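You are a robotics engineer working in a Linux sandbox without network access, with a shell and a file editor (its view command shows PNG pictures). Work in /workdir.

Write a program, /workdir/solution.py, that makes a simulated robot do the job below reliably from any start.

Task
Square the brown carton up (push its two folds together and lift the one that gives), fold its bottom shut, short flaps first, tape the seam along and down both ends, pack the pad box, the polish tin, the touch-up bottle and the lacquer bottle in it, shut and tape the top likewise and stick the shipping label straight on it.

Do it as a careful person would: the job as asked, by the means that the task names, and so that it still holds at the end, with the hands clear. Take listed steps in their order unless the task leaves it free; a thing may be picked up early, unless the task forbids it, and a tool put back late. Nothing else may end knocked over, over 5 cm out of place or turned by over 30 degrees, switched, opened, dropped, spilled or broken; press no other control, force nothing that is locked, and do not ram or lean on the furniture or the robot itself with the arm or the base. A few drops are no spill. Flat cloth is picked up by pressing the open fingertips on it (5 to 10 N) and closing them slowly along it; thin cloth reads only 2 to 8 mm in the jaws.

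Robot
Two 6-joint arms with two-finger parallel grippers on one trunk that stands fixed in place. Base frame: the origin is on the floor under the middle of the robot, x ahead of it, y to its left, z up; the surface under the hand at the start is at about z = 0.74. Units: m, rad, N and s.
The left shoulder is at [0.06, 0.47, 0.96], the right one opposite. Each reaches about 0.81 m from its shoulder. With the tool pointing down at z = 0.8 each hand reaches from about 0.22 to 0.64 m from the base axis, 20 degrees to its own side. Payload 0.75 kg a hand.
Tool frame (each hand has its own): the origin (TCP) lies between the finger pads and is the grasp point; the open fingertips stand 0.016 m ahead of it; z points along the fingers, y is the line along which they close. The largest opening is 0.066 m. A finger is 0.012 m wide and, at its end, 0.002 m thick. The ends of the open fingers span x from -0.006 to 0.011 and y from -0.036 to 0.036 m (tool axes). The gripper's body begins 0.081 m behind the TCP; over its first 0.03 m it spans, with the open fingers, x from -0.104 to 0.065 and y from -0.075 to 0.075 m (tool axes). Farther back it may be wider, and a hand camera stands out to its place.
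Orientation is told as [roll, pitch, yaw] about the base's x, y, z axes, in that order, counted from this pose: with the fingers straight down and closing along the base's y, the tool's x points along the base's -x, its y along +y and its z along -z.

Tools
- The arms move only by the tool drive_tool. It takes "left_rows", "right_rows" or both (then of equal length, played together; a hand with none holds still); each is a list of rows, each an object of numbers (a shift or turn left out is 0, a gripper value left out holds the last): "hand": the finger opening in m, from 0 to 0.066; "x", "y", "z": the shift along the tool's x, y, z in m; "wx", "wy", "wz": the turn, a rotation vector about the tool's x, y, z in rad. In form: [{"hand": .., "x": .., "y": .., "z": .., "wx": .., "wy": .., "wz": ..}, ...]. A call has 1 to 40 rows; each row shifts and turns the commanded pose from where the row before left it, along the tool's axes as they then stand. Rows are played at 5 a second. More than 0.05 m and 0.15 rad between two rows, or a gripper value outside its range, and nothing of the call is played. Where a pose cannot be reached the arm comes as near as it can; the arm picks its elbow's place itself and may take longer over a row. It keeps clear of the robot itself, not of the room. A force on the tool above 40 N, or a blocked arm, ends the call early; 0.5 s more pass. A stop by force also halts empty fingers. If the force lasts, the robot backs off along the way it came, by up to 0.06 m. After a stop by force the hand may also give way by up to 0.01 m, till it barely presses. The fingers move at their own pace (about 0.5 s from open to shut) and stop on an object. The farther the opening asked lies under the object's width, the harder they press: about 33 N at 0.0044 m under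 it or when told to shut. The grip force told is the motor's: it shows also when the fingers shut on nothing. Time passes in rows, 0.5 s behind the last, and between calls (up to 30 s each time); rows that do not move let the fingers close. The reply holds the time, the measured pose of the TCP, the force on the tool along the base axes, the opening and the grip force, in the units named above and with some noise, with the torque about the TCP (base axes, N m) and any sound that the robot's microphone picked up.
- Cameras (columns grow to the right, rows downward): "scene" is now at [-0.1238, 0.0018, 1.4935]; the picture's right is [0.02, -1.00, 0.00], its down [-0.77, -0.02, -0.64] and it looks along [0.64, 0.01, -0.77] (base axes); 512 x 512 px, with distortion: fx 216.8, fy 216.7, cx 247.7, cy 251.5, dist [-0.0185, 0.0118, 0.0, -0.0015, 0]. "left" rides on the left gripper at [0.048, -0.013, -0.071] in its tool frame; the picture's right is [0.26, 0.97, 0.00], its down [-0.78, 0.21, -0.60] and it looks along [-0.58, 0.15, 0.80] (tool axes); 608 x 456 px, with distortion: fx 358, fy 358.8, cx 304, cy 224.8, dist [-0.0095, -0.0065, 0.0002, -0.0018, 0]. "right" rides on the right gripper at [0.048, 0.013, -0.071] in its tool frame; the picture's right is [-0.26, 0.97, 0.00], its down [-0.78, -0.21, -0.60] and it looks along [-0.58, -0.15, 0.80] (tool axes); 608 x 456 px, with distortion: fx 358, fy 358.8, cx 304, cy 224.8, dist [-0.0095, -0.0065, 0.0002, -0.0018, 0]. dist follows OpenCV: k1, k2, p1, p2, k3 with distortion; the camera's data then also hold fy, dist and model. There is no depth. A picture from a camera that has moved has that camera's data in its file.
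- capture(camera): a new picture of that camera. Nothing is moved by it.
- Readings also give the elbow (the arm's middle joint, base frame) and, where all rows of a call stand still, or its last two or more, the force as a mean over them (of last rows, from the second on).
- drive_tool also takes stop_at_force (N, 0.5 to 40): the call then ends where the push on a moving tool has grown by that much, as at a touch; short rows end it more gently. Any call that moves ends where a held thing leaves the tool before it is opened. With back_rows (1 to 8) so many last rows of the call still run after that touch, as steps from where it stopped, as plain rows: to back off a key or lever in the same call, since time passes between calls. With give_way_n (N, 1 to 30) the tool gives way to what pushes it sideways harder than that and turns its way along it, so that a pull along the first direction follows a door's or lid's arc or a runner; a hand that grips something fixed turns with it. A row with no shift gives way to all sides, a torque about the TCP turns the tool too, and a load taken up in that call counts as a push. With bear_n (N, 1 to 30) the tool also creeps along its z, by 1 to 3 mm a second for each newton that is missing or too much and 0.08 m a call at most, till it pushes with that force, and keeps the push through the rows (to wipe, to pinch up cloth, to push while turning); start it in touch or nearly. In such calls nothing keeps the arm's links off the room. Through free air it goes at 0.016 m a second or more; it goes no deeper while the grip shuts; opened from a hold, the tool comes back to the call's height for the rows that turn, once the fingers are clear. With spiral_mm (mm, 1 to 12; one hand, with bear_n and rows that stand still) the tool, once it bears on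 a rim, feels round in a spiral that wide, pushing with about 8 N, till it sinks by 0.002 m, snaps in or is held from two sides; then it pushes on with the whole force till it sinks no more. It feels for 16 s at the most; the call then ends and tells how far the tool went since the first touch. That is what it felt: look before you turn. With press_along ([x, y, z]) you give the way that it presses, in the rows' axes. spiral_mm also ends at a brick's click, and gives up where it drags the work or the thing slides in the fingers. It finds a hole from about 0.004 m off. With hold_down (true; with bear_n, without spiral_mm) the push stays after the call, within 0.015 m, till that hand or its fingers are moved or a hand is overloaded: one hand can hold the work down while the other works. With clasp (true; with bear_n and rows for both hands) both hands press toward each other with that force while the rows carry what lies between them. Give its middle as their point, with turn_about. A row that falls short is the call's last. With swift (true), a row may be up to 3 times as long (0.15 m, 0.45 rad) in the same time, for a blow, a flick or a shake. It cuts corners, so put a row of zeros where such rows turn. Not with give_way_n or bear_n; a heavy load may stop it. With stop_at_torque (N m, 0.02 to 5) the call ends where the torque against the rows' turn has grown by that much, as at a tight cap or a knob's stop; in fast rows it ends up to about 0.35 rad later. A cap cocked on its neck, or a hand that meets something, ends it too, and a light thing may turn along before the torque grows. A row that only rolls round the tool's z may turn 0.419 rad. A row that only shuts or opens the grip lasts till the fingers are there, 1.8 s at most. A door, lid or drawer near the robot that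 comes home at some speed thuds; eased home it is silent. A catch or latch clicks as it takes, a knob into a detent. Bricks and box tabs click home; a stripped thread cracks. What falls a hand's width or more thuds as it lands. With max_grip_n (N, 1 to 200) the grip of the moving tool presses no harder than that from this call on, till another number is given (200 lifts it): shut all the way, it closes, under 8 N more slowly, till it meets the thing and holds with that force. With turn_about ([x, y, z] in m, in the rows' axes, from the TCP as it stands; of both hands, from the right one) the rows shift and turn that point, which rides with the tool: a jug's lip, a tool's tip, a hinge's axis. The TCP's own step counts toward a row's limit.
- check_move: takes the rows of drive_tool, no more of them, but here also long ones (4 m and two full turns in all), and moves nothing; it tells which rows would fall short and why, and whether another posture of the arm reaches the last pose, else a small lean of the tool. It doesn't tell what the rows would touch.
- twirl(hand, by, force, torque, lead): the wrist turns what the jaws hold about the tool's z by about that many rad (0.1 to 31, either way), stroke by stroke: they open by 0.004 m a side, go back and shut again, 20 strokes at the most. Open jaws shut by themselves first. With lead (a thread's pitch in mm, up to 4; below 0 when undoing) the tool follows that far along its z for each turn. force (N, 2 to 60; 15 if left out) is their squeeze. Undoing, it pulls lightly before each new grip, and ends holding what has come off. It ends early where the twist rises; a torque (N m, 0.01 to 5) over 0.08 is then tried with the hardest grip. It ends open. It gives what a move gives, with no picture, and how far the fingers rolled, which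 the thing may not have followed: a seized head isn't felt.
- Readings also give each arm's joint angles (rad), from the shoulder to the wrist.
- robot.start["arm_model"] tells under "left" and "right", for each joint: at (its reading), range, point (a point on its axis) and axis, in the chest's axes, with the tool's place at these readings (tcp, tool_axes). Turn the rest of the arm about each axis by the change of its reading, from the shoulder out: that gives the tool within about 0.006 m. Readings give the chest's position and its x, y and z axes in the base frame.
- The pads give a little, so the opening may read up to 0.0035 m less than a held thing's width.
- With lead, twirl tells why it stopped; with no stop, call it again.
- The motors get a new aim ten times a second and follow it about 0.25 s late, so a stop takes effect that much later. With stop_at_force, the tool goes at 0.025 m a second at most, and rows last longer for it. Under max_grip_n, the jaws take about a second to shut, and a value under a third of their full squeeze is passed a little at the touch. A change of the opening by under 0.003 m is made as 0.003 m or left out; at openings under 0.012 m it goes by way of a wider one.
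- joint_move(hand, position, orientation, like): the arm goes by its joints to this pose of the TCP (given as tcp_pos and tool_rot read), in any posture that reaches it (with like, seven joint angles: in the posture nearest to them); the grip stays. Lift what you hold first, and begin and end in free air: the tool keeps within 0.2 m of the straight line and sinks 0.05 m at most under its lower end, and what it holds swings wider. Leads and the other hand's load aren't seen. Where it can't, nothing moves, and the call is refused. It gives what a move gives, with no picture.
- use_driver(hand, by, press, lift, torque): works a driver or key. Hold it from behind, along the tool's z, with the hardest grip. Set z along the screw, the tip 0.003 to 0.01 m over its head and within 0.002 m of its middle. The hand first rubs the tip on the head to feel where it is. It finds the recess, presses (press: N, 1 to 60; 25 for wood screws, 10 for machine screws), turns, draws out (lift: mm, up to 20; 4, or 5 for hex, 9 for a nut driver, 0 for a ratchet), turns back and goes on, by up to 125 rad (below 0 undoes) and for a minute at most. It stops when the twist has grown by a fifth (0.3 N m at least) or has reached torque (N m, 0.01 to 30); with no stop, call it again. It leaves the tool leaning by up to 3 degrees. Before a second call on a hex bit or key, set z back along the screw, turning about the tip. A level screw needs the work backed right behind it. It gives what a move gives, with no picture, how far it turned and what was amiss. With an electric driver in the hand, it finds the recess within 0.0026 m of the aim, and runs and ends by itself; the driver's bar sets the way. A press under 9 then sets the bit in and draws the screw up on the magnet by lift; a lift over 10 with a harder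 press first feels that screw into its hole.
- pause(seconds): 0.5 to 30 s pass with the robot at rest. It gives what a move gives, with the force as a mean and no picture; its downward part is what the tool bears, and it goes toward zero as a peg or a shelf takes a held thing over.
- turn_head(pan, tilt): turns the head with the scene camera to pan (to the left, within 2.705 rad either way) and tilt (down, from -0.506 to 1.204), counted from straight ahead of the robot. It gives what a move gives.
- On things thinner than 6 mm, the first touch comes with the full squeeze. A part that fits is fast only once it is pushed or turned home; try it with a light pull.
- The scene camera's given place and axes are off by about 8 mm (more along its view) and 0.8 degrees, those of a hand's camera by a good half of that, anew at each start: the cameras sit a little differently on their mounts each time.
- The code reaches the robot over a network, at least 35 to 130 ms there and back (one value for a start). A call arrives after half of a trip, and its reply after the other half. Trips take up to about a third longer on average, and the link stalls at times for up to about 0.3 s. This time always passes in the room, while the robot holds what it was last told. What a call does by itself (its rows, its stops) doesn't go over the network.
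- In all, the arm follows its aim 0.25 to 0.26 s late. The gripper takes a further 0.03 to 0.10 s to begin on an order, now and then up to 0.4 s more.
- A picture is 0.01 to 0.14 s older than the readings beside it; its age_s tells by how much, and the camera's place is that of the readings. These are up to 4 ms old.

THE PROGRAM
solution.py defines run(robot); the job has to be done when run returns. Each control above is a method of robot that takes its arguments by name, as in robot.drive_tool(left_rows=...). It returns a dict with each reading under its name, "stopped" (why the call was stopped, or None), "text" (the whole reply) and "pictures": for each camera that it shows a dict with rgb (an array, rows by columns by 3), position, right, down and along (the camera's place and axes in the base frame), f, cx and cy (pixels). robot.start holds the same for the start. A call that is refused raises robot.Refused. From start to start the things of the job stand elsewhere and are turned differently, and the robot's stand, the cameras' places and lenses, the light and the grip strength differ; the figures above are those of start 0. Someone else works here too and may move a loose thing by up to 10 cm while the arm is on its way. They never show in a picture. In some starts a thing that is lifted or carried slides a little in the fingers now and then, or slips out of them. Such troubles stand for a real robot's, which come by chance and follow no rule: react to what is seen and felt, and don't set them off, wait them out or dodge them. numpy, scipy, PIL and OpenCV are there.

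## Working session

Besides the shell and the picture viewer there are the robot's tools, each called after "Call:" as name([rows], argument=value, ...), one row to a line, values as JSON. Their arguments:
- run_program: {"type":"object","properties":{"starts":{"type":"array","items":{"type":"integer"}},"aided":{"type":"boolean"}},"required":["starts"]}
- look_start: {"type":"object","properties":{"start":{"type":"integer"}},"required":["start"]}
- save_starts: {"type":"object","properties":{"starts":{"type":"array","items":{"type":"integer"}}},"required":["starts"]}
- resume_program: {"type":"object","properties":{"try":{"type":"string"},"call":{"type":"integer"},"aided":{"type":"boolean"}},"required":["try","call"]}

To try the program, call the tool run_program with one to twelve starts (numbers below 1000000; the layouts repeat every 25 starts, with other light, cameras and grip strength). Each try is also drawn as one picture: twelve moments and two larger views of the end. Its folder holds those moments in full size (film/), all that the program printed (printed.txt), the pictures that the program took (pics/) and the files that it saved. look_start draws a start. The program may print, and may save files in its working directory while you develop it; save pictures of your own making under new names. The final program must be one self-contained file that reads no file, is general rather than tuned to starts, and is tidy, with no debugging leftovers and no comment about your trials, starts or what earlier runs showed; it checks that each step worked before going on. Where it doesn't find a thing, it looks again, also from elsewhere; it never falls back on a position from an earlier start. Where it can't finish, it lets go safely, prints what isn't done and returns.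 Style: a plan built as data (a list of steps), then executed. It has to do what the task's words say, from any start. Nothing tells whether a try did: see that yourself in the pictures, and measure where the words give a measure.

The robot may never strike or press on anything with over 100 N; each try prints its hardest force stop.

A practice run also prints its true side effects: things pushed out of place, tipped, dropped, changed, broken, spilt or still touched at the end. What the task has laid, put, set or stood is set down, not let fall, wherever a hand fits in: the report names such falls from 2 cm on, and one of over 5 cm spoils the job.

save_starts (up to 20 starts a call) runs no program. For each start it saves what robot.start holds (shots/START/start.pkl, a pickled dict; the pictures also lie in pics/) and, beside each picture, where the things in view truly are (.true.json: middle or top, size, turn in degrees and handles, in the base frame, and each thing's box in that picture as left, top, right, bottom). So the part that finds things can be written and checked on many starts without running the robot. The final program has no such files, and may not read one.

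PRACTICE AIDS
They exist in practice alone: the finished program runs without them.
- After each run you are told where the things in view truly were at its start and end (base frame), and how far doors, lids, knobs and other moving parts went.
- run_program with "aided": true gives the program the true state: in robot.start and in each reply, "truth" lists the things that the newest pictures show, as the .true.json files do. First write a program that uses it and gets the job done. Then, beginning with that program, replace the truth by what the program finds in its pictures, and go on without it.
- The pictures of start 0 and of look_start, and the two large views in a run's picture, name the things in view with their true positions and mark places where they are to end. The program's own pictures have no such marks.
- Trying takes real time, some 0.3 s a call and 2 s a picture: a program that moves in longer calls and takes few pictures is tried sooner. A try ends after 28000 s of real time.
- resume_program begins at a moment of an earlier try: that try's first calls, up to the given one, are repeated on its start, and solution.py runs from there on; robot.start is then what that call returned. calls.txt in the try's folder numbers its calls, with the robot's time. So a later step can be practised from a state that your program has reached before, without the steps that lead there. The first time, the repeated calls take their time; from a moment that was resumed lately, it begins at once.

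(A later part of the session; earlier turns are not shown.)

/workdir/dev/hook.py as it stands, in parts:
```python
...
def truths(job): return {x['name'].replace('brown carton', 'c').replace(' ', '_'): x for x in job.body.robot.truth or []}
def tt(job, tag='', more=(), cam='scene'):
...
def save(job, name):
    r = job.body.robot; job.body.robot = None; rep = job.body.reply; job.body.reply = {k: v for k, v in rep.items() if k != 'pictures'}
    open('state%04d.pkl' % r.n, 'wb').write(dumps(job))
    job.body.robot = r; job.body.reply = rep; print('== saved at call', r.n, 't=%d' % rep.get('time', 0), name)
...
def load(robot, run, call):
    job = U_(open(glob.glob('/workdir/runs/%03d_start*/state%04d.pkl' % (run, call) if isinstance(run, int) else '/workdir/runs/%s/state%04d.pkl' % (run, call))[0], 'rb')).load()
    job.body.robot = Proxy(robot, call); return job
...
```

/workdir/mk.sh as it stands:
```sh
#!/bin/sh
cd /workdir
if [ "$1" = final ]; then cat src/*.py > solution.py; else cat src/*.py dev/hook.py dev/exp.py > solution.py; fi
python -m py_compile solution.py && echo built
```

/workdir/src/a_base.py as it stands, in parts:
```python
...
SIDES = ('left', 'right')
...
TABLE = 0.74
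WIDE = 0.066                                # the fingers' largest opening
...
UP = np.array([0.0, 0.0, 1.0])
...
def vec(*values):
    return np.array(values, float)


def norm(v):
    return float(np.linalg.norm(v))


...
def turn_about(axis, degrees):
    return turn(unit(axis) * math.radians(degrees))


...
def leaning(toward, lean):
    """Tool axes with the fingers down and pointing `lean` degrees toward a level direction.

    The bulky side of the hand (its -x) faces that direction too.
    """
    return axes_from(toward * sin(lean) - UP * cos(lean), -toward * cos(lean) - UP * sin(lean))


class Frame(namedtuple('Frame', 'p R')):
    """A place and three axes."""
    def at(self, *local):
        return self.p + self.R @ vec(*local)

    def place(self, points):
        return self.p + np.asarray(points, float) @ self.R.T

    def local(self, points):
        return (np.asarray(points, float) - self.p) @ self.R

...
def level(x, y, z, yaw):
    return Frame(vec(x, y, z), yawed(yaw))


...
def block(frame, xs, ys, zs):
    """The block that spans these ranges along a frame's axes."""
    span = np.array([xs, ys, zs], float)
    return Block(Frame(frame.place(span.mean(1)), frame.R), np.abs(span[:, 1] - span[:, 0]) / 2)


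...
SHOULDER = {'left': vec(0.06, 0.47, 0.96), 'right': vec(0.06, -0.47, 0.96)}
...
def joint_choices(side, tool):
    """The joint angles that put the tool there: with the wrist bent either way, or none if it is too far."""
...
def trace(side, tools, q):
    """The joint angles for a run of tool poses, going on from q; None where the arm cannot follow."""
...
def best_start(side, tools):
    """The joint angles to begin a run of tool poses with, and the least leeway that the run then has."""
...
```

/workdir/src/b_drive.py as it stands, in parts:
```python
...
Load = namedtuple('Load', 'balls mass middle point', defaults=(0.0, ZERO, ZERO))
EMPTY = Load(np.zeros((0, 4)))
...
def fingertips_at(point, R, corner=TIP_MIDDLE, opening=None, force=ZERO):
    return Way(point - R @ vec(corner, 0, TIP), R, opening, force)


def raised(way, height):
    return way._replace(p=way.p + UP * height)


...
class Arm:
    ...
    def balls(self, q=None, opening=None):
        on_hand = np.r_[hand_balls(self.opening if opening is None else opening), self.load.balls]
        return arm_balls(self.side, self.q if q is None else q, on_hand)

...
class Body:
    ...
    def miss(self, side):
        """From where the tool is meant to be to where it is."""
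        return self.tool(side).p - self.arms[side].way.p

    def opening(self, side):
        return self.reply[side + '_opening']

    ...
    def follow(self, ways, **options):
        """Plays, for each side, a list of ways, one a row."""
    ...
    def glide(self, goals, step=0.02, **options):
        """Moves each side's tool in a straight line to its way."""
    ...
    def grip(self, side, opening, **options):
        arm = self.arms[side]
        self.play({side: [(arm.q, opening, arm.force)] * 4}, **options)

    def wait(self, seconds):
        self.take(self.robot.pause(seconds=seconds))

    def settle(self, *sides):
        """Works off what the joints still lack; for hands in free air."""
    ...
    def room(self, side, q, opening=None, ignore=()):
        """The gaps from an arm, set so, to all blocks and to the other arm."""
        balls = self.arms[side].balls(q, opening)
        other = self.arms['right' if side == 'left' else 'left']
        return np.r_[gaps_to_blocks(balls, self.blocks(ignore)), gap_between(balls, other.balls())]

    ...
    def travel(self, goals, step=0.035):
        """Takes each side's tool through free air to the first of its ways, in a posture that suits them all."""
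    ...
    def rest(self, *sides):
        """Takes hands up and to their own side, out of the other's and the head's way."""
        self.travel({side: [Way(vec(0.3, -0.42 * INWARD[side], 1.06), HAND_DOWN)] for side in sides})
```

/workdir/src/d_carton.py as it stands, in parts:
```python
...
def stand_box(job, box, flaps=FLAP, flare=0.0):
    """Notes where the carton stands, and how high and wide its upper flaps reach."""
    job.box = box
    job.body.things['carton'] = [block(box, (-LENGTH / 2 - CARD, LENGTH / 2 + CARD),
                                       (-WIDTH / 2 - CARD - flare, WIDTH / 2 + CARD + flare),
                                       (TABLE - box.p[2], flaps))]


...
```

View /tmp/m.png

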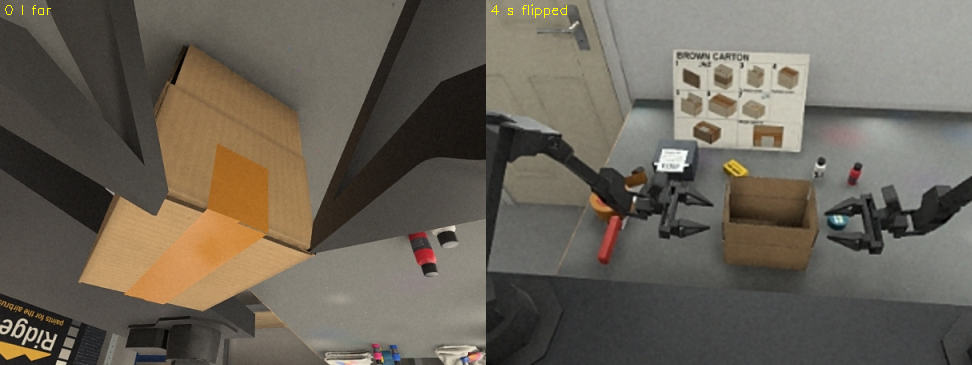

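```bash
cd /workdir
cat > src/f_goods.py <<'E'
# ---------------------------------------------------------------- the goods
# A good's frame lies in the middle of its underside; the pad box's x runs along its length.

def note_good(job, good, frame):
    job.places[good.name] = frame
    job.body.things[good.name] = [block(frame, (-good.length / 2, good.length / 2),
                                        (-good.width / 2, good.width / 2), (0, good.height))]


def grasp_way(good, frame, lean, opening=None):
    """The fingers either side of the good, the hand's bulky side toward the frame's x."""
    R = frame.R @ leaning(vec(1, 0, 0), lean)
    return fingertips_at(frame.at(good.grasp_x, 0, good.grasp_z), R, opening=opening)


def above(side, way, height):
    """A way over another, leaning away from the shoulder as far as the arm's reach needs."""
    high = raised(way, height)
    sideways = np.cross(way.p - SHOULDER[side], UP)
    for lean in range(0, 40, 3):
        leant = high._replace(R=turn_about(sideways, lean) @ way.R)
        if max(map(leeway, joint_choices(side, leant)), default=-1) > 0.2:
            return leant
    return high


def descent(side, way, height):
    return [above(side, way, height * share) for share in np.linspace(1, 0.1, 10)] + [way]


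def ease_of(job, side, way, ignore):
    """The arm's leeway and its gap to other things at a grasp, or None if it cannot go down there."""
    ways = descent(side, way, 0.09)
    start, least = best_start(side, ways)
    if least < 0.1:
        return None
    q = trace(side, ways, start)[-1]
    gap = job.body.room(side, q, WIDE, ignore)[1:-1].min()
    lowest = job.body.arms[side].balls(q)[8:]
    if gap < 0.006 or abs(q[4]) < 0.2 or (lowest[:, 2] - lowest[:, 3]).min() < TABLE + 0.005:
        return None
    return min(least, 0.4) + 15 * min(gap, 0.03) - 0.08 * abs(q[5]) - 0.05 * abs(q[3])


def facings(good, frame):
    """The frames that a good may be taken in."""
    return [frame * level(0, 0, 0, yaw) for yaw in range(0, 360, 15 if good.length == good.width else 180)]


def best_grasp(job, good, frame, leans, sides=SIDES):
    """The easiest grasp with the first of these leans that has one: side, frame and lean."""
    for lean in leans:
        options = [(ease, side, facing) for side in sides for facing in facings(good, frame)
                   if (ease := ease_of(job, side, grasp_way(good, facing, lean), [good.name])) is not None]
        if options:
            return (*max(options, key=lambda option: option[0])[1:], lean)
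    return None


def pick_good(job, good, side, facing, lean):
    body = job.body
    way = grasp_way(good, facing, lean, min(WIDE, good.width + 0.024))
    ways = descent(side, way, 0.07)
    body.travel({side: ways})
    body.follow({side: ways[1:8:2]})
    body.settle(side)
    body.follow({side: ways[8:]})
    body.grip(side, 0.0, max_grip_n=good.squeeze)
    body.wait(0.5)
    print('held', body.opening(side), body.miss(side))
    del body.things[good.name]
    middle = Frame(way.p, way.R).local(facing.at(0, 0, good.height / 2))
    body.arms[side].load = Load(np.array([[*middle, norm((good.length, good.height)) / 2]]))
    body.arms[side].opening = good.width
    body.follow({side: [w._replace(opening=None) for w in ways[-2::-1]]})


def set_good(job, good, side, facing, lean, height):
    body = job.body
    ways = descent(side, grasp_way(good, facing, lean), height)
    body.travel({side: ways}, step=0.025)
    body.follow({side: ways[1:7]})
    body.settle(side)
    for way in ways[7:]:
        body.glide({side: way}, step=0.006)
    job.note('down')
    body.arms[side].load = EMPTY
    body.grip(side, min(WIDE, body.opening(side) + 0.014), max_grip_n=200)
    body.follow({side: ways[-2::-1]})


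E
cat > src/c_see.py <<'E'
LENGTH, WIDTH, HEIGHT, FLAP, CARD = 0.2, 0.14, 0.101, 0.07, 0.003
Good = namedtuple('Good', 'name length width height grasp_x grasp_z squeeze place lean')
GOODS = (Good('pad box', 0.07, 0.042, 0.028, -0.02, 0.014, 12, (0.038, 0, 0), 15),
         Good('polish tin', 0.052, 0.052, 0.026, 0, 0.012, 15, (-0.036, 0, 0), -5),
         Good('touch-up bottle', 0.03, 0.03, 0.074, 0, 0.058, 15, (-0.004, 0.043, 90), 15),
         Good('lacquer bottle', 0.03, 0.03, 0.074, 0, 0.058, 15, (-0.004, -0.043, -90), 0))
E
cat > dev/exp.py <<'E'
class J:
    def note(s, tag): tt(s, tag, [g.name.replace(' ', '_') for g in GOODS if g.name == s.cur])
def run(robot):
    job = load(robot, 57, 197); b = job.body; job.places = {}; job.cur = None
    box = level(.344, .024, .8425, 45); stand_box(job, box, flare=0.05)
    b.rest(*SIDES); tt(job)
    for g in GOODS:
        t = truths(job)[g.name.replace(' ', '_')]; note_good(job, g, level(*t['centre'][:2], TABLE, t['yaw']))
    for g in GOODS:
        job.cur = g.name; t0 = time.time()
        got = best_grasp(job, g, job.places[g.name], [g.lean])
        if not got:
            side, facing, lean = best_grasp(job, g, job.places[g.name], (10, 20, 30, 40, 50, 55)); print(g.name, 'stage', side, facing.yaw, lean, time.time() - t0)
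            b.travel({side: [above(side, grasp_way(g, facing, lean, WIDE), 0.09)]}); tt(job, 'pre', cam=side)
            pick_good(job, g, side, facing, lean); tt(job, 'held', cam=side)
            to = level(.42, -.45, TABLE + 0.002, 5) if side == 'right' else level(.33, .27, TABLE + 0.002, -35)
            set_good(job, g, side, to, lean, 0.07); job.note('staged')
            t = truths(job)[g.name.replace(' ', '_')]; note_good(job, g, level(*t['centre'][:2], TABLE, t['yaw']))
            got = best_grasp(job, g, job.places[g.name], [g.lean])
        side, facing, lean = got; print(g.name, side, facing.yaw, lean)
        b.travel({side: [above(side, grasp_way(g, facing, lean, WIDE), 0.09)]}); tt(job, 'pre', cam=side)
        pick_good(job, g, side, facing, lean)
        floor = .7475 if g.height < .05 else .745
        to = box * level(g.place[0], g.place[1], floor + 0.004 - box.p[2], g.place[2]); print('to', to.p, to.yaw)
        set_good(job, g, side, to, lean, 0.17); tt(job, 'in', [g.name.replace(' ', '_')], cam=side); b.rest(side); save(job, g.name)
E
./mk.sh
```

```text
built
```

Call:
resume_program(try="057_start1", call=197, aided=true)

```text
start 1: the program crashed; ended at 603 s after 2 calls; force stops 0; side effects: none; picture: runs/058_start1/film.png
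truly, at the start (base frame, m): brown carton middle [0.363, 0.145, 0.742], turned -90.0 degrees; pad box middle [0.604, 0.056, 0.754], turned 46.0 degrees; brown carton inside top [0.318, 0.145, 0.813], turned -90.0 degrees; polish tin middle [0.437, -0.235, 0.753], turned 12.0 degrees; touch-up bottle middle [0.598, -0.302, 0.777], turned -30.0 degrees; lacquer bottle middle [0.612, -0.198, 0.777], turned -174.0 degrees; shipping label middle [0.576, 0.24, 0.815], turned -90.0 degrees; brown carton back wall middle [0.363, 0.005, 0.751], turned to 178.0 degrees (shut 90.0, open 0.0); brown carton back bottom flap middle [0.277, 0.005, 0.751], turned to 0.0 degrees (shut 90.0, open 0.0); brown carton left bottom flap middle [0.28, 0.175, 0.748], turned to 0.0 degrees (shut 90.0, open 0.0); brown carton back top flap middle [0.449, 0.005, 0.751], turned to 0.0 degrees (shut 90.0, open 0.0); brown carton left wall middle [0.363, 0.175, 0.748], turned to 2.0 degrees (shut 90.0, open 0.0); brown carton front bottom flap middle [0.277, 0.145, 0.742], turned to 0.0 degrees (shut 90.0, open 0.0); brown carton left top flap middle [0.445, 0.175, 0.748], turned to 0.0 degrees (shut 90.0, open 0.0); brown carton front top flap middle [0.449, 0.145, 0.742], turned to 0.0 degrees (shut 90.0, open 0.0); red tape gun middle [0.406, 0.384, 0.769], turned 2.0 degrees
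truly, at the end (base frame, m): brown carton middle [0.395, -0.027, 0.792], turned -135.0 degrees; pad box middle [0.604, 0.056, 0.754], turned 46.0 degrees; brown carton inside top [0.344, 0.024, 0.748], turned -135.0 degrees; polish tin middle [0.437, -0.235, 0.753], turned 12.0 degrees; touch-up bottle middle [0.598, -0.302, 0.777], turned -30.0 degrees; lacquer bottle middle [0.612, -0.198, 0.777], turned -174.0 degrees; shipping label middle [0.576, 0.24, 0.815], turned -90.0 degrees; red tape gun middle [0.408, 0.381, 0.769], turned 2.0 degrees; brown carton back top flap middle [0.272, 0.091, 0.867], turned to -47.7 degrees (shut 90.0, open 0.0); brown carton left top flap middle [0.415, 0.095, 0.875], turned to 0.0 degrees (shut 90.0, open 0.0); brown carton right top flap middle [0.271, -0.05, 0.875], turned to -0.0 degrees (shut 90.0, open 0.0); brown carton front top flap middle [0.415, -0.046, 0.866], turned to -50.4 degrees (shut 90.0, open 0.0); brown carton left wall middle [0.415, 0.095, 0.792], turned to 88.5 degrees (shut 90.0, open 0.0); brown carton back wall middle [0.291, 0.072, 0.792], turned to 91.5 degrees (shut 90.0, open 0.0)
truly, parts that move: brown carton back wall turns from 90 (shut) to 0 (open) degrees: 178 at the start, 91.5 to 178 on the way, 91.5 at the end; brown carton back bottom flap turns from 90 (shut) to 0 (open) degrees: 0 at the start, 0 to 90.2 on the way, 90.2 at the end; brown carton left bottom flap turns from 90 (shut) to 0 (open) degrees: 0 at the start, 0 to 90 on the way, 89.9 at the end; brown carton back top flap turns from 90 (shut) to 0 (open) degrees: 0 at the start, -85.6 to 0.4 on the way, -47.7 at the end; brown carton left wall turns from 90 (shut) to 0 (open) degrees: 2 at the start, 2 to 88.5 on the way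, 88.5 at the end; brown carton front bottom flap turns from 90 (shut) to 0 (open) degrees: 0 at the start, 0 to 90.3 on the way, 90.2 at the end; brown carton left top flap turns from 90 (shut) to 0 (open) degrees: 0 at the start, 0 to 0 on the way, 0 at the end; brown carton front top flap turns from 90 (shut) to 0 (open) degrees: 0 at the start, -90 to 0.9 on the way, -50.4 at the end
  T#199  ft=-50 kt=-47 lw=88 in [0.344, 0.024, 0.748] y-135 c [0.395, -0.027, 0.792] y-135 t90 | miss [-2  0  2] [0 1 1]
Traceback (most recent call last):
  File "solution.py", line 909, in run
    side, facing, lean = best_grasp(job, g, job.places[g.name], (10, 20, 30, 40, 50, 55)); print(g.name, 'stage', side, facing.yaw, lean, time.time() - t0)
    ^^^^^^^^^^^^^^^^^^
TypeError: cannot unpack non-iterable NoneType object
```

```bash
cd /workdir; wc -l src/*.py dev/*.py; cat mk.sh
```

```text
  272 src/a_base.py
  296 src/b_drive.py
    6 src/c_see.py
  119 src/d_carton.py
   56 src/e_tape.py
   91 src/f_goods.py
   20 dev/base0.py
  118 dev/box.py
   60 dev/cal.py
   28 dev/cal2.py
   14 dev/col.py
   12 dev/crop.py
   25 dev/exp.py
   56 dev/hook.py
   46 dev/kin.py
   27 dev/lay.py
   14 dev/mont.py
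   63 dev/mot0.py
  146 dev/mot1.py
   13 dev/sq.py
   35 dev/vis0.py
 1517 total
#!/bin/sh
cd /workdir
if [ "$1" = final ]; then cat src/*.py > solution.py; else cat src/*.py dev/hook.py dev/exp.py > solution.py; fi
python -m py_compile solution.py && echo built
```

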